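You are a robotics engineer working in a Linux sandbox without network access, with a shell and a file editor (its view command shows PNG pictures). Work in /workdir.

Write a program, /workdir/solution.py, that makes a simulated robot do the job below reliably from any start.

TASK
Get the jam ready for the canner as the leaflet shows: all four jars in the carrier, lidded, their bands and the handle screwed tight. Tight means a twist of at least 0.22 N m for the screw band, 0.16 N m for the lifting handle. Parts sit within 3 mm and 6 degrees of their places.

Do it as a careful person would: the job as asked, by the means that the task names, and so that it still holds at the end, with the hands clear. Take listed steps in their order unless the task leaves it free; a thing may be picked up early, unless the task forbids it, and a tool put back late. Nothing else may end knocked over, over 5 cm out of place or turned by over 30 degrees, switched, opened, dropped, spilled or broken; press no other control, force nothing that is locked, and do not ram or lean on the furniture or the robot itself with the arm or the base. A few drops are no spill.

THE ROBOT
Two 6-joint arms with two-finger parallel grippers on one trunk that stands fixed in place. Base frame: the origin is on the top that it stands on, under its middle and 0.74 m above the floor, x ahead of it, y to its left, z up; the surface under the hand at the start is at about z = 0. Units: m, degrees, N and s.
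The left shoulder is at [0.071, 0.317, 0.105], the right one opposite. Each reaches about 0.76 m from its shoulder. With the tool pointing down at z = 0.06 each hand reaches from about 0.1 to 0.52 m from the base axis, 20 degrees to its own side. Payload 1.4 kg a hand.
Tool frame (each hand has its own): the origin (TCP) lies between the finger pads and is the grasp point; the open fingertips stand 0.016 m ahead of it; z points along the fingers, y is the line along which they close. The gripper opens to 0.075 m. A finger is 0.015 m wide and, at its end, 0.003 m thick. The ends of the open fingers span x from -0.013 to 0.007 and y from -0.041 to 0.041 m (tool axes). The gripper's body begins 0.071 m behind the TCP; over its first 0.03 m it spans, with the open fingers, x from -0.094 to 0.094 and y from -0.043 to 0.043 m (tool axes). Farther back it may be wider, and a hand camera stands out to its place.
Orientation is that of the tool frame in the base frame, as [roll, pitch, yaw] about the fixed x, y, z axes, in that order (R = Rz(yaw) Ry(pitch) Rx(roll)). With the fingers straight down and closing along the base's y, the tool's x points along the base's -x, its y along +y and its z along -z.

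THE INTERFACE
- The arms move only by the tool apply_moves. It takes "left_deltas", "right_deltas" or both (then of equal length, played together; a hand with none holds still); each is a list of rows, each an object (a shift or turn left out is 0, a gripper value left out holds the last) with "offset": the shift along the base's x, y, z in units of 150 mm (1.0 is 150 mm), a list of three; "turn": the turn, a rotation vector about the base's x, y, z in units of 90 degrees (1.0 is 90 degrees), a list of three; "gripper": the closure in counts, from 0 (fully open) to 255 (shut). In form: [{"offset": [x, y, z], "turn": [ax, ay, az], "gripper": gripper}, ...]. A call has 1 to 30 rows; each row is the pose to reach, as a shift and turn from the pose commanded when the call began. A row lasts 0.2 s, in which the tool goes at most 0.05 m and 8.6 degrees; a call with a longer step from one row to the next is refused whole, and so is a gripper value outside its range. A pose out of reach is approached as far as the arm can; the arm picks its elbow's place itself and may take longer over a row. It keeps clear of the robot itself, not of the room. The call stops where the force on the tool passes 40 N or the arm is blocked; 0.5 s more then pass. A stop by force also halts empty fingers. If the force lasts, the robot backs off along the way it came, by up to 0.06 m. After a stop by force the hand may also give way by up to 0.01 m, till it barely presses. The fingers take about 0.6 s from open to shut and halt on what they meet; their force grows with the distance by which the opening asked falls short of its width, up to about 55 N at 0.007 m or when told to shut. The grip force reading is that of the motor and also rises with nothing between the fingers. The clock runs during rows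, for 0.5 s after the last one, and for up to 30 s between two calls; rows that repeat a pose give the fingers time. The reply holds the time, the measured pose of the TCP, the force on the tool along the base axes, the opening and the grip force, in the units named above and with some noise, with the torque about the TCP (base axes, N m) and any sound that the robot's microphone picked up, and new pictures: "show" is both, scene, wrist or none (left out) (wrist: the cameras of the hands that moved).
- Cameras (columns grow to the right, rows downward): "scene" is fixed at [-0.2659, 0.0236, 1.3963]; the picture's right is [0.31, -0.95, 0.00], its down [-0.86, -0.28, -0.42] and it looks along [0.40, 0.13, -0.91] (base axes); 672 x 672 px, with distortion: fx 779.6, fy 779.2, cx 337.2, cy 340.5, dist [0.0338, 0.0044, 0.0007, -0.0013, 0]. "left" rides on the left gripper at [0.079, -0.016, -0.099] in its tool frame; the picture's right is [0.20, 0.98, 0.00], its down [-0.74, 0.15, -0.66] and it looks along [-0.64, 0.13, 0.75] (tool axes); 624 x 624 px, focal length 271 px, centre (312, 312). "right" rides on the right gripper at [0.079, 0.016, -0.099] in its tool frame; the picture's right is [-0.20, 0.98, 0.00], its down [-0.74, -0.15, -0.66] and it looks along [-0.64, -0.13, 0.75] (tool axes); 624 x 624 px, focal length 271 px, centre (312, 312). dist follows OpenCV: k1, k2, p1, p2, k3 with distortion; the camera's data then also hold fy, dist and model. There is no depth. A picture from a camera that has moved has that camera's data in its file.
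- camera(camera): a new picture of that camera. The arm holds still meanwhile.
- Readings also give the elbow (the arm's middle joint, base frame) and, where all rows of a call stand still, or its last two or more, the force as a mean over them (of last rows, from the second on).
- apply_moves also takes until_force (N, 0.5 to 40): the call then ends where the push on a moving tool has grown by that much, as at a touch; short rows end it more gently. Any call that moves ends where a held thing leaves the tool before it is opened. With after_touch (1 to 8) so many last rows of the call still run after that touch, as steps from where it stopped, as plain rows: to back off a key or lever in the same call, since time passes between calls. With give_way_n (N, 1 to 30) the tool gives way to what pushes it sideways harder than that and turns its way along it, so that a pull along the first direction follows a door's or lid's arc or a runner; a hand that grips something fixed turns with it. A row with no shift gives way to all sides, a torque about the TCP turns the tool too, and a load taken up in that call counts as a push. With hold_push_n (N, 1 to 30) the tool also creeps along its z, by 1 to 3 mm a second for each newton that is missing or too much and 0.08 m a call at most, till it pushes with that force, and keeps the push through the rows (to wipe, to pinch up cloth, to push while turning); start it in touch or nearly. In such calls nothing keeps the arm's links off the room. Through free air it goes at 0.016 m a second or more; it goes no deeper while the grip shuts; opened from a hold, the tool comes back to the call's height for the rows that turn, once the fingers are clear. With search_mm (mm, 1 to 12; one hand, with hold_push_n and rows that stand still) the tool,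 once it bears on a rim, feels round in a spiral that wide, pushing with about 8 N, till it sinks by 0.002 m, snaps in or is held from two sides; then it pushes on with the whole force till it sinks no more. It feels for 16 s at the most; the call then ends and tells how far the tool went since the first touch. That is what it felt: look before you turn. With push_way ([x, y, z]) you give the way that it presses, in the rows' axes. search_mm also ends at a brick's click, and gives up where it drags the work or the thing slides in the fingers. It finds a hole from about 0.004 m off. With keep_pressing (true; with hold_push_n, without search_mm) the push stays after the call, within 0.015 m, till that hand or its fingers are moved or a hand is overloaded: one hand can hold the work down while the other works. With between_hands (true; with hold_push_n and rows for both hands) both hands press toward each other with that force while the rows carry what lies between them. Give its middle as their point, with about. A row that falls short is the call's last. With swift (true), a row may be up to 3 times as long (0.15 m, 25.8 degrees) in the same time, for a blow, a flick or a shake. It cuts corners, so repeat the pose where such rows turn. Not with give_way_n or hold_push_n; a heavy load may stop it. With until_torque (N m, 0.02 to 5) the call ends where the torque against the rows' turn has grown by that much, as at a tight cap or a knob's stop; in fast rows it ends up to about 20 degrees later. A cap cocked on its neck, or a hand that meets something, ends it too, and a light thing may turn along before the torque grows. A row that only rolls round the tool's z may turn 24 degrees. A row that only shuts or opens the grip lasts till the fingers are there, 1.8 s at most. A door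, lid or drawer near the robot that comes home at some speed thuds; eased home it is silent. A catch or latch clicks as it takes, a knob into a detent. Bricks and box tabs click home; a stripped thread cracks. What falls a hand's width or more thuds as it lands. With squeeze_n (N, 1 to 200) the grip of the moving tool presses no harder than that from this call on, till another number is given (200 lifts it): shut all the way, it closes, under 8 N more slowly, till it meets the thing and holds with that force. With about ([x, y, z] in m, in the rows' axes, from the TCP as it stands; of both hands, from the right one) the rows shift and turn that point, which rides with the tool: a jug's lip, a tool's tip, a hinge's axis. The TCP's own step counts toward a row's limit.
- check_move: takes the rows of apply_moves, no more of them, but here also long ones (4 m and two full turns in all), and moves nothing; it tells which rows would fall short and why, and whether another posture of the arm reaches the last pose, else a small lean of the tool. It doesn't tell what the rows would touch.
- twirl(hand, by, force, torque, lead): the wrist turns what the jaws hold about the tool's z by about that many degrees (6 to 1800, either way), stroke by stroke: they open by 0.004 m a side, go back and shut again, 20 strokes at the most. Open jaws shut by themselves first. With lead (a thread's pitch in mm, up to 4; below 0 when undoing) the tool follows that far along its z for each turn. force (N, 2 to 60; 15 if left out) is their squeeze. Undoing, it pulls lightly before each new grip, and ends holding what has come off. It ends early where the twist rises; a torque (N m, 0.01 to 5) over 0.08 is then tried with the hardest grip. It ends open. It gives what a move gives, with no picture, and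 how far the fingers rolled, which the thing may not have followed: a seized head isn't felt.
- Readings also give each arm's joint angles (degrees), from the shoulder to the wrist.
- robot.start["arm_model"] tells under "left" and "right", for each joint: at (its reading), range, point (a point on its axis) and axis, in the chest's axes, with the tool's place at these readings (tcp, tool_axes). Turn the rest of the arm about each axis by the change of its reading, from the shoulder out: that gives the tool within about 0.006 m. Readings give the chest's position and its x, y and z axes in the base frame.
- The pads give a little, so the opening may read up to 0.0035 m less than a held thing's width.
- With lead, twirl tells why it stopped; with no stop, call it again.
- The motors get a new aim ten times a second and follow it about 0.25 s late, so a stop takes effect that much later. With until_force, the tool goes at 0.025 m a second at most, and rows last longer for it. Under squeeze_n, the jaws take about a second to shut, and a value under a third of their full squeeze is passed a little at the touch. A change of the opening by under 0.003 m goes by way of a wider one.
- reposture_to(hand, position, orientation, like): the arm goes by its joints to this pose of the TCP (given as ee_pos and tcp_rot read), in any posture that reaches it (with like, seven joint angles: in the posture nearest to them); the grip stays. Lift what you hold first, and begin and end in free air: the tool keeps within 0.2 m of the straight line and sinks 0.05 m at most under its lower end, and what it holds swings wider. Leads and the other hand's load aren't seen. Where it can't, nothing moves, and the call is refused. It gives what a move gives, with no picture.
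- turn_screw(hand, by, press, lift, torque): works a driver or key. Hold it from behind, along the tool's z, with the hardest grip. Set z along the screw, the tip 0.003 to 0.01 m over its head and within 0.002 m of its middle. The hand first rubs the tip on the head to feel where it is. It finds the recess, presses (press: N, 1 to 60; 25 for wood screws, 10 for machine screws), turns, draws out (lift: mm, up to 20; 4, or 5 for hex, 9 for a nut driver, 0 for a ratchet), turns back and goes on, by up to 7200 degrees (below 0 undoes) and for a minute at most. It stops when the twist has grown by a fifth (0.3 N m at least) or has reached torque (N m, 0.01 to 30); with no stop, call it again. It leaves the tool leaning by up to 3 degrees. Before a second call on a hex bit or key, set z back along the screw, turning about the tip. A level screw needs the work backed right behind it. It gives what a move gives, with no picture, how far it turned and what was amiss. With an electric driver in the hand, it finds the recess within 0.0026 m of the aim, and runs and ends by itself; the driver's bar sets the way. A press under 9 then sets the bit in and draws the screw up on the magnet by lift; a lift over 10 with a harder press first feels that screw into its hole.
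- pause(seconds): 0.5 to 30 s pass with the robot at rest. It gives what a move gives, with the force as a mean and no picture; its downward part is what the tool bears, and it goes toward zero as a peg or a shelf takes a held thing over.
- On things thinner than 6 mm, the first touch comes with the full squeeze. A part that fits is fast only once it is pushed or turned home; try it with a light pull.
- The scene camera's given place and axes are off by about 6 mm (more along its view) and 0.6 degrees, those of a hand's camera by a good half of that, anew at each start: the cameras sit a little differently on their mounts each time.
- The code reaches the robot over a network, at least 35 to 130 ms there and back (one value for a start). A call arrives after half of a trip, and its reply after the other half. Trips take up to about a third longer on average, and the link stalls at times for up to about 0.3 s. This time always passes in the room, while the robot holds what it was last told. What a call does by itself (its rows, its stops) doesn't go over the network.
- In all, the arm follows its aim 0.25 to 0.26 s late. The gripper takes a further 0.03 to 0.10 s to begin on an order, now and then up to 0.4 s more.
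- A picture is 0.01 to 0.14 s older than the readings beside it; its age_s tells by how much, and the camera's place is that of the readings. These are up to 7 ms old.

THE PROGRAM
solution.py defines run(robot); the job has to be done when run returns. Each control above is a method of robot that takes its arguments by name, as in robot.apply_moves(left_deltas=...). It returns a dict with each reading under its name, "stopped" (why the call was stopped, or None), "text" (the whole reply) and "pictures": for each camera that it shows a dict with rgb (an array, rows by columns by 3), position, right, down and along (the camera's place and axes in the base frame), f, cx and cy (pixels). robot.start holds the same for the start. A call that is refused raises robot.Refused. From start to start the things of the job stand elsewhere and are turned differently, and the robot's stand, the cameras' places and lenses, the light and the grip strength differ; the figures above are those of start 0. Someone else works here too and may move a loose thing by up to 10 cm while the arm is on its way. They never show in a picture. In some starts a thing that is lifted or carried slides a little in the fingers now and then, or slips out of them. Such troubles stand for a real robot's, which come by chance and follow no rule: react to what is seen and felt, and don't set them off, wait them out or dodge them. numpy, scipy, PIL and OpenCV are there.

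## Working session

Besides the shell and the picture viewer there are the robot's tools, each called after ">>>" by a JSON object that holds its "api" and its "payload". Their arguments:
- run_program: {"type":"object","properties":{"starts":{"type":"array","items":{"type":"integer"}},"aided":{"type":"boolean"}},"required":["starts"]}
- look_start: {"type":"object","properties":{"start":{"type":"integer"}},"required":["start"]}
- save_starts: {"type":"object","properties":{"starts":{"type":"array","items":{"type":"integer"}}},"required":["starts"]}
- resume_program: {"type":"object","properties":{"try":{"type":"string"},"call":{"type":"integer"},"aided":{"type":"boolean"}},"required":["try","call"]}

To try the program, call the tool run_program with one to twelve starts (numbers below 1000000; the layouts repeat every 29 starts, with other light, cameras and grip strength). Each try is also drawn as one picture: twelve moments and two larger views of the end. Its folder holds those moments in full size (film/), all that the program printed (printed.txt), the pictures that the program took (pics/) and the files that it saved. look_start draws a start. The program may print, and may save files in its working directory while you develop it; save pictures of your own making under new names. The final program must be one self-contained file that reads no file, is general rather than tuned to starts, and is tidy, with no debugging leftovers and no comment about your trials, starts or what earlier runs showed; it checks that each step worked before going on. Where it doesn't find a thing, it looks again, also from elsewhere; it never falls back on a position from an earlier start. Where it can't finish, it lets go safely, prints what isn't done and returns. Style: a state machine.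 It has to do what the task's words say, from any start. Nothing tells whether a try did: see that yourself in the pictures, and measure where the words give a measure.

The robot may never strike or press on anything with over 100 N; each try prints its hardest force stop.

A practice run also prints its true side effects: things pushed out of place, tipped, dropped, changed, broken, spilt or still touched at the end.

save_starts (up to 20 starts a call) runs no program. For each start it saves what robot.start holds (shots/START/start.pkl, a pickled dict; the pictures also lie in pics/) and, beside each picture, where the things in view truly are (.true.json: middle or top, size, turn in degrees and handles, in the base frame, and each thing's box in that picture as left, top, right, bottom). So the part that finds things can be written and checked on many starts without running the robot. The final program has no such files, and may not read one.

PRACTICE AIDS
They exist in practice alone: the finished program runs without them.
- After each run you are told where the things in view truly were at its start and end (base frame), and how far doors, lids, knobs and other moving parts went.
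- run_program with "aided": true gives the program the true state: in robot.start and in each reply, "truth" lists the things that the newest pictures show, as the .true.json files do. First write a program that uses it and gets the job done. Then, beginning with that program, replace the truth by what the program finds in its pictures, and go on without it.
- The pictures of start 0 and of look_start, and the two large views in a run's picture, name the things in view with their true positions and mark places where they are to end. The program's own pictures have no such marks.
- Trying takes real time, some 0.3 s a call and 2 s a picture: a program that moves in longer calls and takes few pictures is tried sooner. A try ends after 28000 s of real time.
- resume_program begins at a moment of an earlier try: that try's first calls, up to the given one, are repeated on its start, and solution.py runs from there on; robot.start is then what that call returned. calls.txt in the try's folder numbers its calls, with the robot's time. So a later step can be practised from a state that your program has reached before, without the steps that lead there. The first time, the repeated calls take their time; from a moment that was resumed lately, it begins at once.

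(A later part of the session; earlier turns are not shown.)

```bash
cd /workdir/dev; cat s/e_plan.py
```

```text
# ---------------------------------------------------------------- planning

LEANS, ROLLS = rad([-34, -24, -12, 0, 8, 15, 22, 29, 35]), rad(np.arange(-130, 131, 10))
LIFT = 0.015        # how far a part is raised before it is carried off
RELAY_COST = 1.0    # the bother of setting a part down on the way
PUSH_BELOW = 0.038  # how far under the grip a side push must act for a jar not to tip
STEP = rad(10)      # between the headings of a stroke


@dataclass
class Errand:
    """One part's way from the table to its seat, or to a spot where it can be fetched better."""
    arm: Arm
    thing: Thing
    lean: float
    pick_heading: float
    place_heading: float
    seat: int = None
    spot: np.ndarray = None
    stroke: tuple = None    # the headings between which the hand can turn the part, clockwise, ...
    firm_stroke: tuple = None   # ... and those between which it can also push it ...
    side: float = 0.0       # ... with this force along the line of closing
    cost: float = 0.0
    attempts: int = 0
    turned: float = 0.0     # how far the part has been screwed on
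    caught: bool = False    # whether a pull has shown that its thread holds
    let_go: bool = False
    idle_twists: np.ndarray = None

    def run_left(self):
        """How far the part is still to be turned before the first firm stroke."""
        return self.thing.kind.thread.free_run - np.ptp(self.firm_stroke) - self.turned

    def hover(self):
        """How far over its target the part is brought before the last look."""
        return 0.012 + (0 if self.seat is None else self.thing.kind.entry - self.thing.kind.rest)


def grip_pose(kind, foot, heading, lean):
    axes = attitude(heading, lean)
    return foot + UP * kind.grip_height - axes[..., 2] * kind.pad, axes


def opening(kind):
    """How far the jaws stand open round a part."""
    return 2 * kind.radius + 0.018


def clear_of(kind):
    """The rise from gripping a part till the fingertips are just over it."""
    return kind.height - kind.grip_height + 0.016 - kind.pad + 0.01


def seat_wrench(arm, kind, q, press, side):
    """The force and torque at the TCP that push a seated part sideways and press it down as far as the shoulder bears."""
    axes = arm.pose(q)[1]
    push, unit = (np.concatenate([force, np.cross(axes[..., 2] * kind.pad - UP * PUSH_BELOW, force)], -1)
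                  for force in np.broadcast_arrays(side * axes[..., 1], -UP))
    most = (MOST_STRAIN[1] - arm.strain(q, push)[..., 1]) / abs(arm.strain(q, unit)[..., 1])
    return push + np.minimum(press, most)[..., None] * unit


def reach_cost(arm, point):
    """An arm that is stretched out is less exact and less strong."""
    return (max(span(point - arm.base) - 0.36, 0) / 0.08) ** 2


def stance_of(arm, position, axes):
    """A pose as its radius and bearing from the arm's base, its height, its roll from that bearing and its lean."""
    heading, lean = heading_and_lean(axes)
    offset = position - arm.base
    return np.array([span(offset), bearing(offset), position[2], wrap(heading - bearing(offset)), lean])


def pose_of(arm, stance):
    radius, angle, height, roll, lean = np.moveaxis(np.asarray(stance), -1, 0)
    return arm.base + polar(radius, angle, height), attitude(angle + roll, lean)


def hand_balls(arm, width, load=None):
    """The hand, and the part that it holds as (kind, foot, axes), as balls in tool axes: x, y, z and radius."""
    balls = [(0.08, -0.018 * arm.side, -0.096, 0.018), (0.045, -0.008 * arm.side, -0.106, 0.012), (-0.044, 0, -0.14, 0.035)]
    balls += [(x, y, -0.086, 0.016) for x in (-0.08, -0.056, -0.032, -0.008) for y in (-0.03, 0, 0.03)]
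    for side, part in product((1, -1), np.linspace(0, 1, 6)):
        corners = finger_corners(width, side)
        back, back_outside, front, front_outside = corners[:4] + part * (corners[4:] - corners[:4])
        balls += [(*point, 0) for point in (back, back_outside, front, front_outside, (back_outside + front) / 2)]
    if load:
        kind, foot, axes = load
        points = np.vstack([polar(radius, np.arange(10) * np.pi / 5, height) for radius, height in kind.rings])
        balls += [(*point, 0) for point in foot + points @ axes.T]
        balls += [(*(foot + axes[:, 2] * height), 0.007) for height in np.linspace(0.007, kind.height - 0.007, 5)]
    return np.array(balls)


def own_room(arm, q, balls):
    """The hand's distance from where the robot would stop it before its own arm and that arm's foot."""
    (shoulder, elbow, _, _, position), axes = chain(arm.base, np.nan_to_num(q))
    hand = position[..., None, :] + balls[:, :3] @ undo(axes)
    gaps = [norm(hand - (shoulder + part * (elbow - shoulder))[..., None, :], axis=-1) - radius
            for part, radius in ((0, 0.053), (0.25, 0.04), (0.5, 0.04), (0.75, 0.04))]
    return (np.min([*gaps, (abs(hand - arm.base) - [0.041, 0.107, 0.075]).max(-1)], 0) - balls[:, 3]).min(-1)


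def raised(arm, stance, height):
    """The stance moved straight up to that height, or as far as the arm reaches."""
    stances = np.tile(stance, (21, 1))
    stances[:, 2] = np.linspace(stance[2], max(height, stance[2]), 21)
    return stances[np.cumprod(margin(arm.joints(*pose_of(arm, stances[1:]))) > 4).sum()]


def leg(arm, start, goal, by_joints=False):
    """Joint angles on the way from one stance to another, the last twice so that the corner isn't cut."""
    out, round_, up, roll, lean = goal - start
    count = max(norm([out, round_ * max(start[0], goal[0]), up]) / 0.024, norm([round_ + roll, lean]) / rad(6), abs(round_) / rad(5))
    parts = np.r_[np.linspace(0, 1, int(count) + 2)[1:], 1][:, None] if count > 0.05 else np.zeros((0, 1))
    if by_joints:
        first, last = arm.joints(*pose_of(arm, [start, goal]))
        return first + parts * (last - first)
    return arm.joints(*pose_of(arm, start + parts * (goal - start)))


class Planner:
    """Finds grips, routes and errands that the arms can reach and that keep clear of everything."""

    def __init__(self, world):
        self.world, self.liked_roll, self.setbacks = world, 0.0, Counter()

    def room(self, arm, position, axes, balls, but=None):
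        """For each pose, the least distance of the hand and arm from all else; negative if it can't be reached."""
        q = arm.joints(position, axes)
        shoulder, elbow, forearm, wrist, _ = chain(arm.base, np.nan_to_num(q))[0]
        links = [a + part * (b - a) for a, b in ((shoulder, elbow), (elbow, forearm), (forearm, wrist))
                 for part in (0.25, 0.5, 0.75, 1)]
        hand = position[..., None, :] + balls[:, :3] @ undo(axes)
        points, radii = np.concatenate([hand, np.stack(links, -2)], -2), np.r_[balls[:, 3], [0.035] * len(links)]
        gaps = np.full(points.shape[:-1], 1.0)
        for x, y, radius, height in [*self.world.posts(but), (arm.base[0], -arm.base[1], 0.07, 1)]:
            aside = np.sqrt((points[..., 0] - x) ** 2 + (points[..., 1] - y) ** 2) - radius
            gaps = np.minimum(gaps, np.maximum(aside, points[..., 2] - height))
        if self.world.leaflet:
            edge, turn = self.world.leaflet
            depth, along, height = np.moveaxis((points - edge) @ about(2, turn), -1, 0)
            before = height * np.sin(LEAFLET_LEAN) - depth * np.cos(LEAFLET_LEAN)
            gaps = np.minimum(gaps, np.max([before, abs(along) - LEAFLET_WIDTH / 2, height - LEAFLET_HEIGHT], 0) - 0.008)
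        return np.where(margin(q) > 3, np.minimum((gaps - radii).min(-1), own_room(arm, q, balls)), -1.0)

    def route(self, arm, start, goal, load=None, but=None):
        """Joint angles from one stance to another: up, across and down, and with a load no higher than need be; or None.

        Where the wrist can't keep a level line of closing all the way, an empty hand goes across by its joints.
        """
        balls = hand_balls(arm, 2 * load[0].radius if load else arm.width, load)
        needed = np.clip(self.room(arm, *pose_of(arm, [start, goal]), balls, but).min() - 0.002, -0.05, 0.006)
        lowest = max(start[2], goal[2], 0.045 + norm(load[1]) if load else 0.165)
        best, cheapest = None, np.inf
        for by_joints, height in product([False] if load else [False, True], lowest + np.array([0, 0.015, 0.03, 0.05, 0.075, 0.1])):
            ends = [raised(arm, stance, height) for stance in (start, goal)]
            for radius in (None, 0.2, 0.28, 0.36):
                bends = [[radius, angle, height, 0 if by_joints else roll, lean if load else max(lean, rad(22))]
                         for _, angle, _, roll, lean in ends if radius]
                stops = np.array([ends[0], *bends, ends[1]])
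                across = [leg(arm, a, b, by_joints) for a, b in zip(stops, stops[1:])]
                path = np.vstack([leg(arm, start, ends[0]), *across, leg(arm, ends[1], goal), arm.joints(*pose_of(arm, goal))])
                positions, axes = arm.pose(path)
                steps = norm(np.diff(positions, axis=0, prepend=[pose_of(arm, start)[0]]), axis=1)
                if steps.sum() + by_joints < cheapest:
                    gaps = self.room(arm, positions, axes, balls, but)
                    cost = (steps * (1 + (np.clip(0.025 - gaps, 0, None) / 0.005) ** 2)).sum() + by_joints
                    sinks = arm.pose(np.vstack(across))[0][:, 2].min(initial=1) < stops[:, 2].min() - 0.015
                    if gaps.min() > needed and not sinks and cost < cheapest:
                        best, cheapest = path, cost
        return best

    def lookout(self, arm, point, roll, lean=None, height=0.21):
        """The free stance, higher than all the parts, from which the hand's camera has a point of the table best in view."""
        lean = np.interp(span(point - arm.base), [0.2, 0.5], rad([9, 25])) if lean is None else lean
        stances = np.array(list(product(np.linspace(0.17, 0.35, 7), rad(np.arange(-80, 81, 5)),
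                                        np.linspace(0.165, height, 4), [roll], [lean])))
        position, axes = pose_of(arm, stances)
        way, sight = point - position - axes @ arm.mount[0], axes @ arm.mount[1] @ [0, -0.37, 0.93]
        costs = norm(way / norm(way, axis=1, keepdims=True) - sight, axis=1) - 4 * stances[:, 2]
        return stances[(costs + 9 * (self.room(arm, position, axes, hand_balls(arm, arm.width)) < 0.025)).argmin()]

    def grips(self, arm, kind, foot):
        """For each lean, how awkward it is to grip a part standing there, and the best heading to do it from."""
        headings = bearing(foot - arm.base) + ROLLS
        position, axes = grip_pose(kind, foot + UP * np.array([0, clear_of(kind)])[:, None, None, None], headings, LEANS[:, None])
        spare = margin(arm.joints(position, axes)).min(0)
        least = self.room(arm, position, axes, hand_balls(arm, opening(kind)), foot).min(0) if spare.max() > 3 else spare * 0
        costs = (4 * np.clip(1 - least / 0.02, 0, 1) ** 2 + 2 * np.clip(1 - spare / 12, 0, 1)
                 + 0.4 * (ROLLS - self.liked_roll) ** 2 + 5 * (LEANS[:, None] - rad(15)) ** 2)
        costs[(least < 0.004) | (spare < 4.3)] = np.inf
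        return costs.min(1), headings[costs.argmin(1)]

    def can_grip(self, errand):
        """Whether the hand still has room to go down on the errand's part."""
        arm, kind, foot = errand.arm, errand.thing.kind, self.world.foot(errand.thing)
        poses = grip_pose(kind, foot + UP * np.array([[0], [clear_of(kind)]]), errand.pick_heading, errand.lean)
        return self.room(arm, *poses, hand_balls(arm, opening(kind)), foot).min() > 0.002

    def strokes(self, arm, kind, foot, lean):
        """How the hand can screw a part on, as fields of an errand, or None."""
        headings = bearing(foot - arm.base) + np.arange(9, -10, -1) * STEP
        position, axes = grip_pose(kind, foot, headings, lean)
        q, balls = arm.joints(position, axes), hand_balls(arm, opening(kind))
        free = (self.room(arm, position, axes, balls, foot) > 0.008) & (margin(q) > 6)

        def longest_run(press, side, most):
            strain = arm.strain(q, seat_wrench(arm, kind, q, press, side))
            loads = np.nan_to_num(abs(strain / MOST_STRAIN), nan=9)
            able = free & (own_room(arm, q + strain, balls) > 0.008) & (margin(q + strain) > 2) & (loads.max(1) < 1.01)
            runs = [np.arange(first, min(first + most + 1, first + np.cumprod(able[first:]).sum())) for first in range(len(q))]
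            run = max(runs, key=lambda run: len(run) - (loads[run] ** 2).sum() / 100)
            return len(run) - (loads[run] ** 2).sum() / 100, tuple(headings[run[[0, -1]]]) if len(run) > 5 else None, side

        stroke = longest_run(kind.thread.press, 0, 18)[1]
        _, firm_stroke, side = max((longest_run(kind.thread.firm_press, way * kind.thread.side, 9) for way in (1, -1)),
                                   key=lambda run: run[0])
        return stroke and firm_stroke and {"stroke": stroke, "firm_stroke": firm_stroke, "side": side}

    def seatings(self, arm, kind):
        """The ways for an arm to put a part on the carrier: cost, number of the lean and the errand's second half."""
        ways, feet = [], {number: self.world.seat(kind, number) + UP * kind.rest for number in self.world.empty_seats(kind)}
        for number, foot in feet.items():
            far_first = 15 * max(span(other - arm.base) - span(foot - arm.base) for other in feet.values()) * (kind is JAR)
            for lean, (cost, heading) in enumerate(zip(*self.grips(arm, kind, foot))):
                ending = {"place_heading": heading, "seat": number}
                if kind.thread and np.isfinite(cost):
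                    strokes = self.strokes(arm, kind, foot, LEANS[lean])
                    cost += 3 / np.ptp(strokes["stroke"]) + 1 / np.ptp(strokes["firm_stroke"]) if strokes else np.inf
                    ending.update(strokes or {})
                if np.isfinite(cost):
                    ways.append((cost + far_first + reach_cost(arm, foot), lean, ending))
        return ways

    def settings(self, arm, kind, spot):
        """The same for putting it down on the table."""
        return [(cost, lean, {"place_heading": heading, "spot": spot})
                for lean, (cost, heading) in enumerate(zip(*self.grips(arm, kind, spot))) if np.isfinite(cost)]

    def easiest(self, things, endings):
        """The easiest errand for one of these parts that has a route, of the endings listed by arm; or None."""
        errands = []
        for thing, (arm, ways) in product(things, endings.items()):
            source = self.world.foot(thing)
            costs, headings = self.grips(arm, thing.kind, source)
            for cost, lean, ending in ways:
                errand = Errand(arm, thing, LEANS[lean], headings[lean], **ending)
                errand.cost = (cost + costs[lean] + reach_cost(arm, source) / 4 + 2 * span(source - self.target(errand))
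                               - 3 * thing.clearest + self.setbacks[thing.kind, arm, errand.lean])
                errands += [errand] if np.isfinite(errand.cost) else []
        for errand in sorted(errands, key=lambda errand: errand.cost)[:24]:
            arm, kind, source = errand.arm, errand.thing.kind, self.world.foot(errand.thing)
            position, axes = grip_pose(kind, source, errand.pick_heading, errand.lean)
            over = grip_pose(kind, self.target(errand) + UP * errand.hover(), errand.place_heading, errand.lean)
            if self.route(arm, stance_of(arm, position + UP * LIFT, axes), stance_of(arm, *over),
                          (kind, axes.T @ (source - position), axes.T), source) is not None:
                return errand
        return None

    def target(self, errand):
        kind = errand.thing.kind
        return errand.spot if errand.seat is None else self.world.seat(kind, errand.seat) + UP * kind.rest

    def free_spots(self, arms):
        """A few spots of bare table with room around them, the handiest for these arms first."""
        bare = cv2.distanceTransform(np.uint8(self.world.bare), cv2.DIST_L2, 3)[::4, ::4] * CELL
        spots, chosen = GRID[::4, ::4], []
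        gaps = np.min([bare] + [span(spots - [x, y, 0]) - radius for x, y, radius, _ in self.world.posts()], 0)
        costs = np.max([abs(span(spots - arm.base) - 0.29) for arm in arms], 0) + 2 * np.clip(0.08 - gaps, 0, None)
        usable = (gaps > 0.045) & (spots[..., 0] > 0.1)
        for spot in spots[usable][np.argsort(costs[usable])][:300]:
            if len(chosen) < 5 and all(span(spot - other) > 0.05 for other in chosen):
                chosen.append(spot)
        return chosen

    def errand(self, kind):
        """Take a part of this kind to the carrier or, if that is easier, first to a handier spot; or None."""
        things, arms = self.world.parts(kind), self.world.arms
        seatings = {arm: self.seatings(arm, kind) for arm in arms}
        errands = [self.easiest(things, seatings)]
        for group in (arms, arms[:1], arms[1:]):
            for spot in self.free_spots(group):
                picks = {arm: self.grips(arm, kind, spot)[0] + reach_cost(arm, spot) / 4 + 2 * span(spot - self.world.centre())
                         for arm in arms}
                onward = min((cost + picks[arm][lean] for arm in arms for cost, lean, _ in seatings[arm]), default=np.inf)
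                if np.isfinite(onward) and (relay := self.easiest(things, {arm: self.settings(arm, kind, spot) for arm in group})):
                    relay.cost += onward + RELAY_COST
                    errands.append(relay)
        return min(filter(None, errands), key=lambda errand: errand.cost, default=None)

    def redirect(self, errand, to_seat):
        """The errand with a new ending for the part in the hand: on a seat again, or else on the table."""
        arm, kind = errand.arm, errand.thing.kind
        ways = self.seatings(arm, kind) if to_seat else []
        if not any(LEANS[lean] == errand.lean for _, lean, _ in ways):
            spots = self.free_spots([arm]) + ([] if errand.thing.level else [self.world.foot(errand.thing)])
            ways = [way for spot in spots for way in self.settings(arm, kind, spot)]
        endings = [ending for _, lean, ending in sorted(ways, key=lambda way: way[0]) if LEANS[lean] == errand.lean]
        if not endings:
            return errand
        ending = endings[0 if "seat" in endings[0] else errand.attempts % len(endings)]
        return replace(errand, **{"seat": None, "spot": None, "stroke": None, **ending})
```

```bash
cd /workdir/dev; cat s/f_job.py
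```

```text
# ---------------------------------------------------------------- the job

MOST_ATTEMPTS, MOST_TROUBLES, MOST_ERRANDS = 4, 30, 70
MOST_IDLE_TWIST = 0.25


class Job:
    """The state machine: each state is a method that returns the next one."""

    def __init__(self, robot):
        self.robot, self.world = robot, World(robot)
        self.planner = Planner(self.world)
        self.errand, self.active, self.doubts = None, None, []
        self.troubles = self.errands = self.surveys = self.given_up = 0

    def run(self):
        state = self.start
        while state:
            try:
                state = state()
            except (Trouble, self.robot.Refused) as trouble:
                print(f"{state.__name__}: {trouble}")
                self.troubles += 1
                self.planner.liked_roll = rad([0, 50, -50][self.troubles % 3])
                state = self.recover if self.troubles < MOST_TROUBLES + 2 * MOST_ATTEMPTS else self.report

    # -- moving and looking

    def travel(self, arm, stance, **options):
        """Go to a stance by a clear route; the other arm makes way first."""
        world = self.world
        if self.active not in (None, arm):
            self.park()
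        self.active = arm
        way = self.planner.route(arm, stance_of(arm, *arm.pose()), stance, world.held and (world.held, *world.in_hand()))
        if way is None:
            raise Trouble(f"no clear route for the {arm.name} arm")
        world.belief.loosen(arm.errors[6:9], [0.0004] * 3)
        return arm.follow(way, **options)

    def park(self):
        self.travel(self.active, np.array([0.25, rad(65) * self.active.side, 0.24, 0, rad(25)]))
        self.active = None

    def observe(self, arm, reply):
        view = View(arm, reply["pictures"][arm.name])
        self.world.find_carrier(view)
        if self.world.carrier_seen_in and not self.world.held:
            self.world.map_table(view)
        return view

    def look_from(self, arm, stance):
        return self.observe(arm, self.travel(arm, stance, hold=3, show="wrist"))

    def rise(self, arm, height, **options):
        """Go straight up by that much, or as far as the arm reaches, and look."""
        stance = stance_of(arm, *arm.pose())
        return self.observe(arm, arm.line(*pose_of(arm, raised(arm, stance, stance[2] + height)), hold=3, show="wrist", **options))

    def lookouts(self, roll):
        """Stances from which the two hands see the whole table."""
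        for arm in sorted(self.world.arms, key=lambda arm: arm is not self.active):
            for radius, angle in ((0.2, -60), (0.55, -45), (0.55, 0), (0.2, 0), (0.2, 60), (0.55, 45)):
                yield arm, self.planner.lookout(arm, arm.base + polar(radius, rad(angle) * arm.side), roll, height=0.25)

    def pose_for(self, foot, turned=0.0):
        """The tool's pose that has the held part upright with its foot there, and turned on clockwise by that much."""
        offset, turn = self.world.in_hand()
        axes = about(2, self.errand.place_heading - turned) @ turn.T
        return foot - axes @ offset, axes

    def holds(self, arm, kind):
        return abs(arm.width - 2 * kind.radius + 0.001) < 0.004

    def shut_on(self, arm, kind, squeeze):
        arm.shut(squeeze)
        if not self.holds(arm, kind):
            raise Trouble(f"the jaws didn't close on the {kind.name}")

    def turn(self, angle, press=0.0, side=0.0, pace=rad(5)):
        """Turn the hand clockwise about the seated part's axis; with a press, that screws the part on."""
        errand, arm, kind = self.errand, self.errand.arm, self.errand.thing.kind
        height = max(kind.rest - kind.thread.pitch * errand.turned / rad(360), kind.home)
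        foot = at(self.planner.target(errand), self.world.carried(*arm.pose())[0][2] if press else height)
        path = arm.joints(*self.pose_for(foot, np.linspace(0, angle, int(abs(angle) / pace) + 2 if angle else 6)[1:]))
        errand.place_heading -= angle
        errand.turned += max(angle, 0) if press else 0
        arm.follow(path, seat_wrench(arm, kind, path[-1], press, side), hold=0)

    # -- states: finding things

    def start(self):
        for arm in self.world.arms:
            position, _ = arm.pose()
            arm.line(at(position, 0.21), attitude(bearing(position - arm.base), rad(25)))
        for self.active in self.world.arms:
            self.park()
        return self.seek_carrier

    def seek_carrier(self):
        for roll in rad([0, 50, -50]):
            for arm, stance in self.lookouts(roll):
                self.world.find_carrier(View(arm, self.travel(arm, stance, hold=3, show="wrist")["pictures"][arm.name]))
                if self.world.carrier_seen_in:
                    return self.calibrate
        print("The carrier is nowhere to be seen.")
        return self.finish

    def calibrate(self):
        """Each hand looks at the carrier from several sides, which shows the errors of its arm."""
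        for arm in sorted(self.world.arms, key=lambda arm: span(self.world.centre() - arm.base)):
            for roll, lean in ((0, None), (65, None), (0, rad(34)), (-65, None), (0, rad(9))):
                reply = self.travel(arm, self.planner.lookout(arm, self.world.centre(), rad(roll), lean), hold=3, show="wrist")
                self.world.find_carrier(View(arm, reply["pictures"][arm.name]))
        if not self.world.dots_seen_in:
            raise Trouble("the carrier's dots weren't made out")
        return self.survey

    def survey(self):
        """Look the table over; while parts are missing, again from other sides."""
        for roll in rad([0, 55, -55]):
            for arm, stance in self.lookouts(roll):
                self.look_from(arm, stance)
                if self.surveys and not self.world.missing():
                    return self.choose
            self.surveys += 1
            self.world.find_leaflet()
            if not self.world.missing():
                break
        self.given_up = self.world.missing()
        return self.choose

    def choose(self):
        kind = next((kind for kind in PARTS if self.world.empty_seats(kind)), None)
        self.errand, self.errands = None, self.errands + 1
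        if kind is None or self.troubles >= MOST_TROUBLES or self.errands > MOST_ERRANDS:
            return self.finish
        if self.world.missing() > self.given_up:
            return self.survey
        self.errand = self.planner.errand(kind)
        if self.errand is None:
            print(f"No {kind.name} is in sight and within reach.")
            return self.finish
        return self.approach

    # -- states: one errand

    def approach(self):
        """Go over the part and look, go lower and look again: it may have been moved."""
        errand, world = self.errand, self.world
        arm, thing, kind = errand.arm, errand.thing, errand.thing.kind
        planned = world.foot(thing)
        arm.open(opening(kind))
        for low in (False, True):
            position, axes = grip_pose(kind, world.foot(thing) + UP * clear_of(kind), errand.pick_heading, errand.lean)
            world.belief.loosen(thing.index, [0.003, 0.003])
            if low:
                view = self.observe(arm, arm.line(position, axes, hold=3, show="wrist"))
            else:
                view = self.look_from(arm, raised(arm, stance_of(arm, position, axes), max(0.165, position[2] + 0.04)))
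            if thing.seen_in is not view:
                world.forget(thing)
                if world.missing() > self.given_up:
                    raise Trouble(f"the {kind.name} isn't where it was")
                return self.choose
            if span(world.foot(thing) - planned) > 0.012 or not self.planner.can_grip(errand):
                return self.choose
        return self.grasp

    def grasp(self):
        errand, world = self.errand, self.world
        arm, kind = errand.arm, errand.thing.kind
        position, axes = grip_pose(kind, world.foot(errand.thing), errand.pick_heading, errand.lean)
        arm.settle(position + UP * clear_of(kind), axes, (0.002, 0.002, 0.005))
        arm.line(position, axes, step=0.008)
        arm.settle(position, axes, (0.0012, 0.0012, 0.0015))
        self.shut_on(arm, kind, kind.squeeze)
        world.take(arm, errand.thing)
        return self.regrip if errand.turned else self.lift

    def lift(self):
        arm, kind = self.errand.arm, self.world.held
        self.world.find_held(self.rise(arm, LIFT, step=0.005, wrench=[0, 0, kind.weight, 0, 0, 0]))
        return self.carry

    def carry(self):
        errand, arm = self.errand, self.errand.arm
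        view = self.look_from(arm, stance_of(arm, *self.pose_for(self.planner.target(errand) + UP * errand.hover())))
        if not self.holds(arm, self.world.held):
            raise Trouble(f"the {self.world.held.name} has left the hand")
        self.world.find_held(view)
        return self.place

    def place(self):
        """Set the part down with a light press; its height tells whether it has gone in."""
        errand, world = self.errand, self.world
        arm, kind, target = errand.arm, world.held, self.planner.target(errand)
        above = self.pose_for(target + UP * (errand.hover() - 0.007))
        arm.line(*above, step=0.004)
        arm.settle(*above, (0.0007, 0.0007, 0.003) if errand.spot is None else (0.003,) * 3)
        arm.line(*self.pose_for(target + UP * (errand.hover() - 0.013)), step=0.003, hold=0)
        arm.line(*self.pose_for(target - UP * 0.001), step=0.003, rows=3, wrench=[0, 0, -3, 0, 0, 0])
        short = world.carried(*arm.pose())[0][2] - target[2]
        if errand.spot is None and short > max(0.0025, (kind.entry - kind.rest) / 4):
            raise Trouble(f"the {kind.name} doesn't go in")
        return self.engage if errand.stroke else self.release

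    def engage(self):
        """Turn the part back on its thread to where the stroke begins, and grip it hard."""
        errand = self.errand
        self.turn(min(errand.place_heading - errand.stroke[0], 0), press=3)
        self.shut_on(errand.arm, errand.thing.kind, 200)
        return self.screw

    def screw(self):
        """One stroke of the free run."""
        errand, thread = self.errand, self.errand.thing.kind.thread
        self.turn(0, thread.press)
        self.turn(min(errand.place_heading - errand.stroke[1], errand.run_left()), thread.press)
        self.turn(0)
        return self.tug

    def tug(self):
        """The handle would topple if let go before its thread has caught: try it with a light pull."""
        errand, arm = self.errand, self.errand.arm
        if errand.thing.kind is HANDLE and not errand.caught:
            position, axes = arm.pose()
            arm.line(position + UP * 0.007, axes, step=0.003)
            if arm.pose()[0][2] > position[2] + 0.004:
                errand.turned = 0.0
                raise Trouble("the handle's thread hasn't caught")
            errand.caught = True
            self.turn(0)
        return self.regrip

    def regrip(self):
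        """Open, go back to where the next stroke begins and grip again."""
        errand, arm, kind = self.errand, self.errand.arm, self.errand.thing.kind
        firm = errand.run_left() < 3 * STEP
        arm.open(opening(kind))
        self.world.hold(kind, UP * kind.pad, errand.lean)
        self.turn(errand.place_heading - (errand.firm_stroke if firm else errand.stroke)[0], pace=rad(7))
        self.shut_on(arm, kind, 200)
        return self.tighten if firm else self.screw

    def tighten(self):
        """One firm stroke, in short steps. In the first one the part still runs freely, which shows what the twist
        reads by itself at each heading; the part is tight once the twist stays well over that."""
        errand, arm, thread = self.errand, self.errand.arm, self.errand.thing.kind.thread
        press, twists, tight = thread.firm_press - errand.attempts, [], False
        self.turn(0, press, errand.side)
        while errand.place_heading - errand.firm_stroke[1] > STEP / 2 and not tight:
            self.turn(STEP, press, errand.side, pace=rad(3.5))
            twists.append(arm.moment[2])
            if errand.idle_twists is not None:
                tight = (twists - errand.idle_twists[:len(twists)])[-3:].sum() / 3 >= thread.tight
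        self.turn(0)
        if errand.idle_twists is None:
            errand.idle_twists = np.minimum(twists, MOST_IDLE_TWIST)
        if not tight and errand.turned < thread.free_run + rad(400):
            return self.regrip
        if not tight:
            self.doubts.append(f"a {errand.thing.kind.name} may not be tight")
        return self.release

    def release(self):
        errand, arm = self.errand, self.errand.arm
        errand.let_go, self.world.held = True, None
        arm.line(*arm.pose(), rows=2, wrench=np.zeros(6))
        arm.open(opening(errand.thing.kind))
        return self.check

    def check(self):
        """Draw the hand up and see that the part sits straight on its seat; in doubt, look from other sides too."""
        errand, arm, kind = self.errand, self.errand.arm, self.errand.thing.kind
        view, there = self.rise(arm, clear_of(kind) + 0.015, step=0.01), False
        if errand.seat is None:
            return self.choose
        for roll in (None, 50, -50):
            if roll:
                view = self.look_from(arm, self.planner.lookout(arm, self.planner.target(errand), rad(roll)))
            foot = at(self.planner.target(errand), kind.home)
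            if view.shows(kind, foot):
                there = True
                if kind is JAR or not view.crooked(kind, foot):
                    self.world.seated[kind].add(errand.seat)
                    return self.choose
        print(f"The {kind.name} {'sits crooked' if there else 'is not'} on its seat.")
        if not there:
            return self.choose
        return self.refit if errand.attempts < MOST_ATTEMPTS else self.finish

    # -- states: when something is amiss, and the end

    def refit(self):
        """Go back to a part that sits crooked, to place it anew or to screw it on further."""
        errand, arm, kind = self.errand, self.errand.arm, self.errand.thing.kind
        foot = at(self.planner.target(errand), kind.home)
        errand.thing = Thing(kind, self.world.belief.add(foot[:2], [0.002, 0.002]), level=kind.home)
        errand.pick_heading, errand.let_go = errand.place_heading, False
        errand.attempts += 1
        self.travel(arm, stance_of(arm, *grip_pose(kind, foot + UP * clear_of(kind), errand.pick_heading, errand.lean)))
        return self.grasp

    def recover(self):
        """After a trouble: screw on, or try again with the part in the hand, or put it down, or look for it."""
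        errand, world = self.errand, self.world
        if errand is None or self.active is not errand.arm:
            if self.active:
                self.rise(self.active, 0.02)
            return self.finish if self.troubles >= MOST_TROUBLES else self.choose if world.dots_seen_in else self.seek_carrier
        arm, kind = errand.arm, errand.thing.kind
        errand.attempts += 1
        self.planner.setbacks[kind, arm, errand.lean] += 1
        hopeful = errand.attempts < MOST_ATTEMPTS and self.troubles < MOST_TROUBLES
        if world.held and errand.turned:
            short = wrap(heading_and_lean(arm.pose()[1])[0] - errand.place_heading)
            errand.place_heading, errand.turned = errand.place_heading + short, errand.turned - max(short, 0)
            if hopeful:
                return self.tug
        elif world.held and self.holds(arm, kind):
            world.find_held(self.rise(arm, errand.hover(), step=0.005, wrench=[0, 0, kind.weight, 0, 0, 0]))
            self.errand = self.planner.redirect(errand, to_seat=hopeful and errand.seat is not None)
            return self.carry
        arm.wrench, world.held = np.zeros(6), None
        arm.open(opening(kind))
        if errand.let_go and hopeful:
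            return self.check
        self.errand, below = None, at(arm.pose()[0], 0)
        self.rise(arm, clear_of(kind) + 0.015, step=0.01)
        if errand.turned:
            return self.finish
        self.look_from(arm, self.planner.lookout(arm, below, self.planner.liked_roll))
        return self.choose

    def finish(self):
        self.errand = None
        if self.active:
            self.park()
        return self.report

    def report(self):
        left = [f"{len(self.world.empty_seats(kind))} {kind.name}(s) not in place"
                for kind in PARTS if self.world.empty_seats(kind)] + self.doubts
        print("Not done: " + ", ".join(left) if left else "The jam is ready for the canner.")


def run(robot):
    Job(robot).run()
```

```bash
cd /workdir/dev; cat dbg.py; cat res.sh; cat ed.py; cat rp.py; cat mock.py; cat t15.py
```

```text
# ================= debugging tail (development only)
import pickle,builtins,traceback,base64,zlib,os,time as _time,copy
np.set_printoptions(precision=1,suppress=True,linewidth=220)
_out=open('out.txt','w');_log=[];_T={};_G={'calls':0,'time':0,'views':[],'last':None}
def dp(*a): builtins.print(*a,file=_out,flush=True)
def print(*a): builtins.print(*a);dp('!!',*a)
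TN={'jar carrier':CARRIER,'jam jar':JAR,'jar lid':LID,'screw band':BAND,'lifting handle':HANDLE}
def tr(kind,p):
    c=[t for t in (_G['last'] or {}).get('truth',[]) if TN.get(t['name']) is kind]
    if not c: return None
    t=min(c,key=lambda t:span(np.array(t['centre'])-p));f=np.array(t['centre'])-UP*{CARRIER:.013,JAR:.035,LID:.0075,BAND:.0105,HANDLE:.062}[kind]
    return (f,t['tilt'],t['yaw']) if span(f-p)<.06 else None
class Spy:
    def __init__(s,r): s.r=r;s.Refused=r.Refused;s.start=r.start
    def __getattr__(s,n):
        def f(**k):
            _G['calls']+=1;o=getattr(s.r,n)(**k)
            if 'time' in o and 'left_ee_pos' in o: _G['time']=o['time']
            if o.get('pictures'): _G['last']=o
            _log.append((n,k,{x:v for x,v in o.items() if x!='pictures'}))
            ex=[l for l in o['text'].split('\n') if l.strip() and not l.startswith(('left_','right_','chest','time','left joints','right joints','truth','picture'))]
            if ex and not (len(ex)==1 and ex[0].startswith('stops so far')): dp('    text',_G['calls'],ex)
            return o
        return f
_V=View.__init__
def _vi(s,arm,pic):
    _V(s,arm,pic);_G['views'].append(dict(call=_G['calls'],hand=arm.name,q=s.q,width=arm.width,jpg=cv2.imencode('.png',pic['rgb'][:440])[1] if KEEP else None,f=pic['f'],truth=_G['last'].get('truth'),x=arm.belief.x.copy(),state=_G.get('state'),mount=arm.mount,table=arm.table_colour,job=_G['info']()))
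View.__init__=_vi
def truth_seat(kind,n,W):
    c=tr(CARRIER,W.centre())
    if c is None: return None
    S=[at(c[0],0)+polar(0 if kind is HANDLE else .066,rad(c[2]+45+90*k)) for k in range(4)]
    return min(S,key=lambda s:span(s-W.seat(kind,n)))
def snap(job,state):
    W=job.world;keep=[(t,t.seen_in) for t in W.loose];j=copy.copy(job)
    class P(pickle.Pickler):
        def persistent_id(s,o): return 'robot' if isinstance(o,Spy) else 'view' if isinstance(o,View) else ('kind',o.name) if isinstance(o,Kind) else ('cls',o.__name__) if isinstance(o,type) and o.__name__ in('Job','World','Arm','Belief','Planner','Errand','Thing') else None
    import io;b=io.BytesIO();P(b).dump(job)
    open(f"snap_{_G['calls']:04d}_{state}.b64",'w').write(base64.b64encode(zlib.compress(b.getvalue())).decode())
def unsnap(s,robot):
    class U(pickle.Unpickler):
        def persistent_load(s,p): return robot if p=='robot' else 'view' if p=='view' else globals()[p[1]] if p[0]=='cls' else globals()[p[1].upper()]
    import io;return U(io.BytesIO(zlib.decompress(base64.b64decode(s)))).load()
def wrap_state(name):
    f=getattr(Job,name)
    def g(s):
        _G['state']=name;W=s.world
        if name in('choose','engage','carry','tighten'): snap(s,name)
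        if STOP and STOP(s,name): return None
        n=f(s);e=s.errand;m=''
        try:
            if name=='calibrate' or name=='survey':
                for a in W.arms:
                    x=W.belief.x[a.errors];sd=np.sqrt(np.diag(W.belief.cov)[a.errors]);m+=f'\n   {a.name[0]} {deg(x[:6])} {x[6:12]*1e3} sd {deg(sd[:6])} {sd[6:12]*1e3}'
                m+=f'\n   missing {W.missing()} n {len(W.loose)} C {W.centre()*1e3} leaflet {W.leaflet and (W.leaflet[0]*1e3,deg(W.leaflet[1]))}'
            elif name=='choose' and e and n==s.approach:
                f0=W.foot(e.thing);t=s.planner.target(e);a=e.arm
                m=f'=== {e.thing.kind.name} {a.name} lean {deg(e.lean):.0f} from {f0[:2]*1e3} r{span(f0-a.base)*1e3:.0f} roll {deg(e.pick_heading-bearing(f0-a.base)):.0f} to {e.seat} {t[:2]*1e3} r{span(t-a.base)*1e3:.0f} roll {deg(e.place_heading-bearing(t-a.base)):.0f} stroke {e.stroke and deg(np.array([*e.stroke,*e.firm_stroke])-bearing(t-a.base))} {e.side} cost {e.cost:.1f}'
            elif name=='approach':
                t=tr(e.thing.kind,W.foot(e.thing));m=f'seen-true {t and (W.foot(e.thing)-t[0])*1e3}'
            elif name in('lift','carry') and W.held:
                p,R=W.carried(*e.arm.pose());t=tr(W.held,p);g=W.belief.x[W.grip]
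                m=f'w {e.arm.width} grip {g[:3]*1e3} tilt {deg(g[3:5]-[0,e.lean])} sd {np.sqrt(np.diag(W.belief.cov)[W.grip[:3]])*1e3} held {_G.get("held")}'
                if t:
                    if name=='carry' and e.seat is not None and (S:=truth_seat(W.held,e.seat,W)) is not None: m+=f' REL {((p-W.seat(W.held,e.seat))-(t[0]-S))*1e3} dots {W.dots_seen_in is _G["view"]} car {W.carrier_seen_in is _G["view"]}'
                    else: m+=f' abs {(p-t[0])*1e3}'
                    m+=f' truetilt {t[1]}'
            elif name=='place' and W.held:
                m=f'off {(W.carried(*e.arm.pose())[0]-s.planner.target(e))*1e3} F {e.arm.force} -> {n.__name__}'
            elif name=='check' and e.seat is not None:
                k=e.thing.kind;p=at(s.planner.target(e),k.home);t=tr(k,p);S=truth_seat(k,e.seat,W);M=_G.pop('M',None)
                m=f'share {_G.pop("sh",None)} measured {M and (M[0]*1e3,round(float(deg(M[1])),1))} true {t and S is not None and ((t[0]-at(S,k.home))*1e3,t[1])} {yaws(s)}'
            elif name in('screw','regrip','tighten','engage'):
                m=f'turned {deg(e.turned):.0f} w {e.arm.width} '+' '.join(_G.pop('tw',[]))
            elif name=='tug': m=f'{_G.pop("ln",None)}'
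            elif name=='recover': m=f'-> {n.__name__}'
        except Exception: m=traceback.format_exc()
        dp(f"[{_G['calls']} {_G['time']:.0f}s] {name}",m)
        return n
    g.__name__=name;setattr(Job,name,g)
for _n in ('start seek_carrier calibrate survey choose approach grasp lift carry place engage screw tug regrip tighten release check refit recover finish '+MORE).split(): wrap_state(_n)
_fh=World.find_held
def _fh2(s,v): _G['view']=v;r=_fh(s,v);_G['held']=r;return r
World.find_held=_fh2
def yaws(s):
    e=s.errand;k=e.thing.kind
    if not k.thread: return ''
    p=s.planner.target(e);a=tr(k,p);b=tr(JAR if k is BAND else CARRIER,p)
    return f'yaw {a and a[2]} below {b and b[2]} diff {a and b and (a[2]-b[2])%360}'
_turn=Job.turn
def _turn2(s,angle,press=0,side=0,**k):
    a=s.errand.arm;K=s.errand.thing.kind
    if YAWS and _G['state']=='tighten' and not press and 'truth' in _G['last']:
        s.robot.camera(camera=a.name);p=s.planner.target(s.errand);c=tr(CARRIER,s.world.centre());j=tr(JAR,p);S=truth_seat(K,s.errand.seat,s.world)
        _G.setdefault('tw',[]).append(yaws(s)+f' car {c and (c[0][:2]*1e3,c[2])} jar {j and S is not None and ((j[0]-S)*1e3,j[1])} gaps {deg(a.aim-a.q)}')
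    _turn(s,angle,press,side,**k)
    if press>5:
        off=(s.world.carried(*a.pose())[0]-s.planner.target(s.errand))*1e3
        _G.setdefault('tw',[]).append(f'[{deg(s.errand.turned):.0f} {a.force[2]:.0f}/{span(a.force):.0f} M{a.moment[2]:.2f} z{off[2]:.0f}]')
Job.turn=_turn2
_me=View.measure
def _me2(s,k,f): _G['M']=_me(s,k,f);return _G['M']
View.measure=_me2
_sh=View.shows
def _sh2(s,k,f): _G['sh']=round(float(s.share(s.colours[k.colour],f+UP*k.grip_height,k.radius)),2);return _sh(s,k,f)
View.shows=_sh2
_ln=Arm.line
def _ln2(s,p,R,*a,**k):
    z=s.pose()[0][2];r=_ln(s,p,R,*a,**k)
    if _G['state']=='tug': _G['ln']=(round((s.pose()[0][2]-z)*1e3,1),s.force)
    return r
Arm.line=_ln2
_settle=Arm.settle
def _settle2(s,p,R,w):
    c=_G['calls'];e0=(s.pose()[0]-p)*1e3;_settle(s,p,R,w)
    if VERB or _G['calls']-c>3: dp('     settle',e0,'->',(s.pose()[0]-p)*1e3,deg(rotvec(s.pose()[1]@R.T)),_G['calls']-c)
Arm.settle=_settle2
def run(robot):
    spy=Spy(robot);_G['last']=robot.start
    try:
        if SNAP:
            _G['calls']=CALL0;job=unsnap(SNAP,spy);job.__dict__.setdefault('doubts',[]);first=getattr(job,FIRST);job.start=first
            for a in job.world.arms: a.read(robot.start)
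        else: job=Job(spy)
        _G['info']=lambda:(job.errand and job.errand.thing.kind.name,job.errand and job.errand.seat,job.world.held and job.world.held.name)
        if HOOK: HOOK(job)
        job.run()
    except Exception: dp(traceback.format_exc());raise
    finally: pickle.dump((_log,_G['views']),open('log.pkl','wb'));dp('END calls',_G['calls'],'time',_G['time'],'cpu',_time.process_time())
#!/bin/bash
# res.sh RUN CALL STATE [extra.py]: build a program that goes on from that snapshot
cd /workdir/dev
f=$(printf "../runs/$1/snap_%04d_$3.b64" $2)
{ echo "SNAP='$(cat $f)';FIRST='$3';CALL0=$2;VERB=False;YAWS=True"; [ -n "$4" ] && cat $4; } > xr.py
./build.sh dev xr.py
def sub(f,a,b):
    f='/workdir/dev/'+(f if '.' in f else {'a':'s/a_geom.py','k':'s/a2_kinds.py','b':'s/b_arm.py','c':'s/c_view.py','d':'s/d_world.py','e':'s/e_plan.py','f':'s/f_job.py'}[f])
    s=open(f).read();assert s.count(a)==1,(f,s.count(a),a);open(f,'w').write(s.replace(a,b))
# helpers to replay logged views offline
exec(open('lib.py').read())
import pickle,types,base64,zlib,io,glob
_st=pickle.load(open('/workdir/shots/0/start.pkl','rb'))
def load(run): return pickle.load(open(f'/workdir/runs/{run}/log.pkl','rb'))
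def job_at(run,call):
    f=[f for f in sorted(glob.glob(f'/workdir/runs/{run}/snap_*')) if int(f.split('snap_')[1][:4])<=call][-1]
    class U(pickle.Unpickler):
        def persistent_load(s,p): return None if p=='robot' else 'view' if p=='view' else globals()[p[1]] if p[0]=='cls' else globals()[p[1].upper()]
    return U(io.BytesIO(zlib.decompress(base64.b64decode(open(f).read())))).load()
def view_of(W,v):
    a=[a for a in W.arms if a.name==v['hand']][0];a.q=v['q'];a.slack=np.zeros(6);a.width=v['width'];a.mount=v['mount'];a.table_colour=v['table']
    im=cv2.imdecode(v['jpg'],1);im=np.pad(im,((0,624-len(im)),(0,0),(0,0)))
    return View(a,dict(rgb=im,f=v['f'],cx=312,cy=312)),im
def true_of(v,kind):
    return [(np.array(t['centre'])-UP*{CARRIER:.013,JAR:.035,LID:.0075,BAND:.0105,HANDLE:.062}[kind],t['tilt'],t['yaw']) for t in v['truth'] if TN.get(t['name']) is kind]
# flow test of the state machine on an ideal fake robot, perception stubbed, with injected stops
import sys,random,collections
sys.argv,ARGS=sys.argv[:1],sys.argv[1:]
exec(open('pl1.py').read().split("if __name__")[0]);exec(open('s/f_job.py').read())
class Fake:
    class Refused(Exception): pass
    def __init__(s,p):
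        s.start=st;s.p=p;s.n=0;s.w={h:.075 for h in('left','right')}
        s.pose={h:(np.array(st[h+'_ee_pos']),Rotation.from_euler('xyz',st[h+'_tcp_rot'],degrees=True).as_matrix()) for h in('left','right')}
        s.cmd=dict(s.pose)
    def reply(s,stop=None):
        o=dict(st);o.update(stopped=stop,text='');e=s.job.errand
        for h,(p,R) in s.pose.items():
            o[h+'_ee_pos']=list(p);o[h+'_tcp_rot']=list(Rotation.from_matrix(R).as_euler('xyz',degrees=True));o[h+'_grip_width']=s.w[h]
            o[h+'_moment']=[0,0,.33 if e and e.thing.kind.thread and e.turned>e.thing.kind.thread.free_run+1 else .05];o[h+'_ft_force']=[0,0,30]
        return o
    def reposture_to(s,hand,**k): s.cmd[hand]=s.pose[hand];return s.reply()
    def apply_moves(s,show='none',squeeze_n=None,**k):
        (h,rows),=k.items();h=h.split('_')[0];s.n+=1;p,R=s.cmd[h];assert len(rows)<=30;lp,lR=p,R
        for r in rows:
            P,RR=p+np.array(r['offset'])*.15,rot(np.array(r['turn'])*rad(90))@R
            if norm(P-lp)>.05 or norm(rotvec(RR@lR.T))>rad(8.6): raise s.Refused('step')
            lp,lR=P,RR
            if 'gripper' in r: s.w[h]=max(.075*(1-r['gripper']/255),2*s.job.errand.thing.kind.radius-.001 if r['gripper']==255 else 0)
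        s.cmd[h]=lp,lR;a=[a for a in s.job.world.arms if a.name==h][0];q=inverse(a.base,lp,lR)-a.strain(a.q,a.wrench);d=q-a.q
        s.pose[h]=forward(a.base,a.q+np.sign(d)*np.maximum(abs(d)-friction_lag(a.base,q,d),0))
        if random.random()<s.p:
            if random.random()<.15 and s.job.world.held and not s.job.errand.turned:
                s.w[h]=0;W=s.job.world;W.loose.append(s.job.errand.thing)
            return s.reply('force')
        return s.reply()
class V:
    def __init__(s,arm,pic): pass
    def shows(s,k,f): return True
    def crooked(s,k,f): return random.random()<PC
View=V
def fc(s,v): s.carrier_seen_in=s.dots_seen_in=v
def mt(s,v):
    for t in s.loose: t.seen_in=v
World.find_carrier=fc;World.map_table=mt;World.find_held=lambda s,v:True;World.find_leaflet=lambda s:None
_rel=Job.release
def release(s):
    e=s.errand
    if e.seat is None: s.world.loose.append(Thing(e.thing.kind,s.world.belief.add(e.spot[:2],[0,0])))
    return _rel(s)
Job.release=release
k,p,PC=int(ARGS[0]),float(ARGS[1]),float(ARGS[2]);random.seed(int(ARGS[3]) if len(ARGS)>3 else 0)
r=Fake(p);j=Job(r);j.world=world_of(k);j.planner.world=j.world;r.job=j
for a in j.world.arms: a.robot=r
C=collections.Counter()
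for n in 'choose approach grasp lift carry place engage screw tug regrip tighten release check refit recover finish'.split():
    def w(n,f=getattr(Job,n)):
        def g(s):
            C[n]+=1
            if n=='tug': s.errand.caught=s.errand.caught or random.random()<.6
            return f(s)
        g.__name__=n;setattr(Job,n,g)
    w(n)
j.run();print(r.n,dict(C))
# crops with the true outline for chosen views: t15.py kind run:call,call ...
exec(open('rp.py').read())
import sys
kind=globals()[sys.argv[1]];ims=[]
for spec in sys.argv[2:]:
    run,calls=spec.split(':');run=run if '_' in run else '024_start'+run;L,V=load(run)
    for c in map(int,calls.split(',')):
        v=[v for v in V if v['call']==c][0];W=job_at(run,c).world;view,im=view_of(W,v);W.find_carrier(view)
        T=true_of(v,kind);o=view.arm.pose()[0];foot=min((t[0] for t in T),key=lambda f:span(f-o))
        tr=view.trace(kind,foot);p=view.project((foot+UP*kind.height/2)[None])[0];size=np.ptp(view.project(foot+polar(kind.radius,np.arange(8)*.785,kind.height)),axis=0).max()
        h=int(size*.85)+8;x0,y0=(p-h).astype(int);k=300/(2*h)
        big=cv2.resize(np.pad(im,((300,300),(300,300),(0,0)))[y0+300:y0+300+2*h,x0+300:x0+300+2*h],(300,300),interpolation=cv2.INTER_CUBIC)
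        if tr:
            m=tr[0];px=view.project(foot+m.points);px=px+m.normals*(m.offsets-(px*m.normals).sum(1))[:,None]
            for q in px: cv2.circle(big,tuple(((q-[x0,y0]+.5)*k).astype(int)),2,(255,0,255),-1)
        cv2.putText(big,f"{run[9:]}:{c} {v['state']} {tr and round(tr[1],2)}",(3,14),0,.5,(255,255,0),1,cv2.LINE_AA);ims.append(big)
from sheet import sheet
sheet(ims,5,300)
```

```bash
cd /workdir/runs; for k in 0 1 2 3 4 5 6 7 8 9 10 11; do echo "== $k"; grep -n '!!\|END' 024_start$k/out.txt | cut -c1-200 | uniq -f1 | head -24; done
```

```text
== 0
54:!! place: the jar doesn't go in
134:!! tighten: the left arm was stopped: stopped in row 1 (left hand): the arm was blocked; the commanded pose is now the measured one
272:!! The jam is ready for the canner.
273:END calls 597 time 1435.5 cpu 87.793122667
== 1
119:!! The band sits crooked on its seat.
250:!! The jam is ready for the canner.
251:END calls 553 time 1305.5 cpu 78.776662216
== 2
229:!! place: the handle doesn't go in
254:!! approach: the handle isn't where it was
269:!! No handle is in sight and within reach.
272:!! Not in place: 1 handle(s)
273:END calls 585 time 1552.0 cpu 127.626226812
== 3
246:!! The jam is ready for the canner.
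247:END calls 538 time 1312.6 cpu 83.802380177
== 4
29:!! carry: the left arm was stopped: stopped in row 8 (left hand): the held thing left the tool; the commanded pose is now the measured one
72:!! place: the lid doesn't go in
100:!! carry: no clear route for the right arm
103:!! recover: out of the right arm's reach
136:!! Not in place: 2 lid(s), 4 band(s), 1 handle(s)
137:END calls 191 time 530.9 cpu 52.573785884
== 5
117:!! tighten: the right arm was stopped: stopped in row 3 (right hand): the arm was blocked; the commanded pose is now the measured one
146:!! tighten: the right arm was stopped: stopped in row 5 (right hand): the arm was blocked; the commanded pose is now the measured one
151:!! tighten: the right arm was stopped: stopped in row 1 (right hand): the arm was blocked; the commanded pose is now the measured one
156:!! tighten: the right arm was stopped: stopped in row 3 (right hand): the arm was blocked; the commanded pose is now the measured one
164:!! Not in place: 3 band(s), 1 handle(s)
165:END calls 316 time 775.0 cpu 60.897045985
== 6
161:!! The band is not on its seat.
187:!! place: the band doesn't go in
204:!! No band is in sight and within reach.
207:!! Not in place: 1 band(s), 1 handle(s)
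208:END calls 477 time 1244.3 cpu 92.058199911
== 7
67:!! approach: the lid isn't where it was
131:!! tighten: the left arm was stopped: stopped in row 3 (left hand): the arm was blocked; the commanded pose is now the measured one
208:!! engage: out of the right arm's reach
215:!! carry: no clear route for the right arm
219:!! place: the band doesn't go in
231:!! No band is in sight and within reach.
234:!! Not in place: 1 band(s), 1 handle(s)
235:END calls 496 time 1294.8 cpu 107.023105452
== 8
132:!! approach: the band isn't where it was
136:!! recover: out of the left arm's reach
172:!! Not in place: 3 band(s), 1 handle(s)
173:END calls 268 time 733.8 cpu 71.451222154
== 9
130:!! The band sits crooked on its seat.
163:!! approach: the band isn't where it was
199:!! The band sits crooked on its seat.
242:!! Not in place: 2 band(s), 1 handle(s)
243:END calls 495 time 1223.8 cpu 97.897735087
== 10
121:!! approach: the band isn't where it was
200:!! tighten: the left arm was stopped: stopped in row 3 (left hand): the arm was blocked; the commanded pose is now the measured one
258:!! The jam is ready for the canner.
259:END calls 540 time 1268.7 cpu 87.187973379
== 11
117:!! tighten: the right arm was stopped: stopped in row 3 (right hand): the arm was blocked; the commanded pose is now the measured one
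143:!! tighten: the left arm was stopped: stopped in row 3 (left hand): the arm was blocked; the commanded pose is now the measured one
172:!! tighten: the right arm was stopped: stopped in row 5 (right hand): the arm was blocked; the commanded pose is now the measured one
177:!! tighten: the right arm was stopped: out of reach
182:!! tighten: the right arm was stopped: stopped in row 5 (right hand): the arm was blocked; the commanded pose is now the measured one
190:!! Not in place: 2 band(s), 1 handle(s)
191:END calls 386 time 964.0 cpu 66.916389555
```

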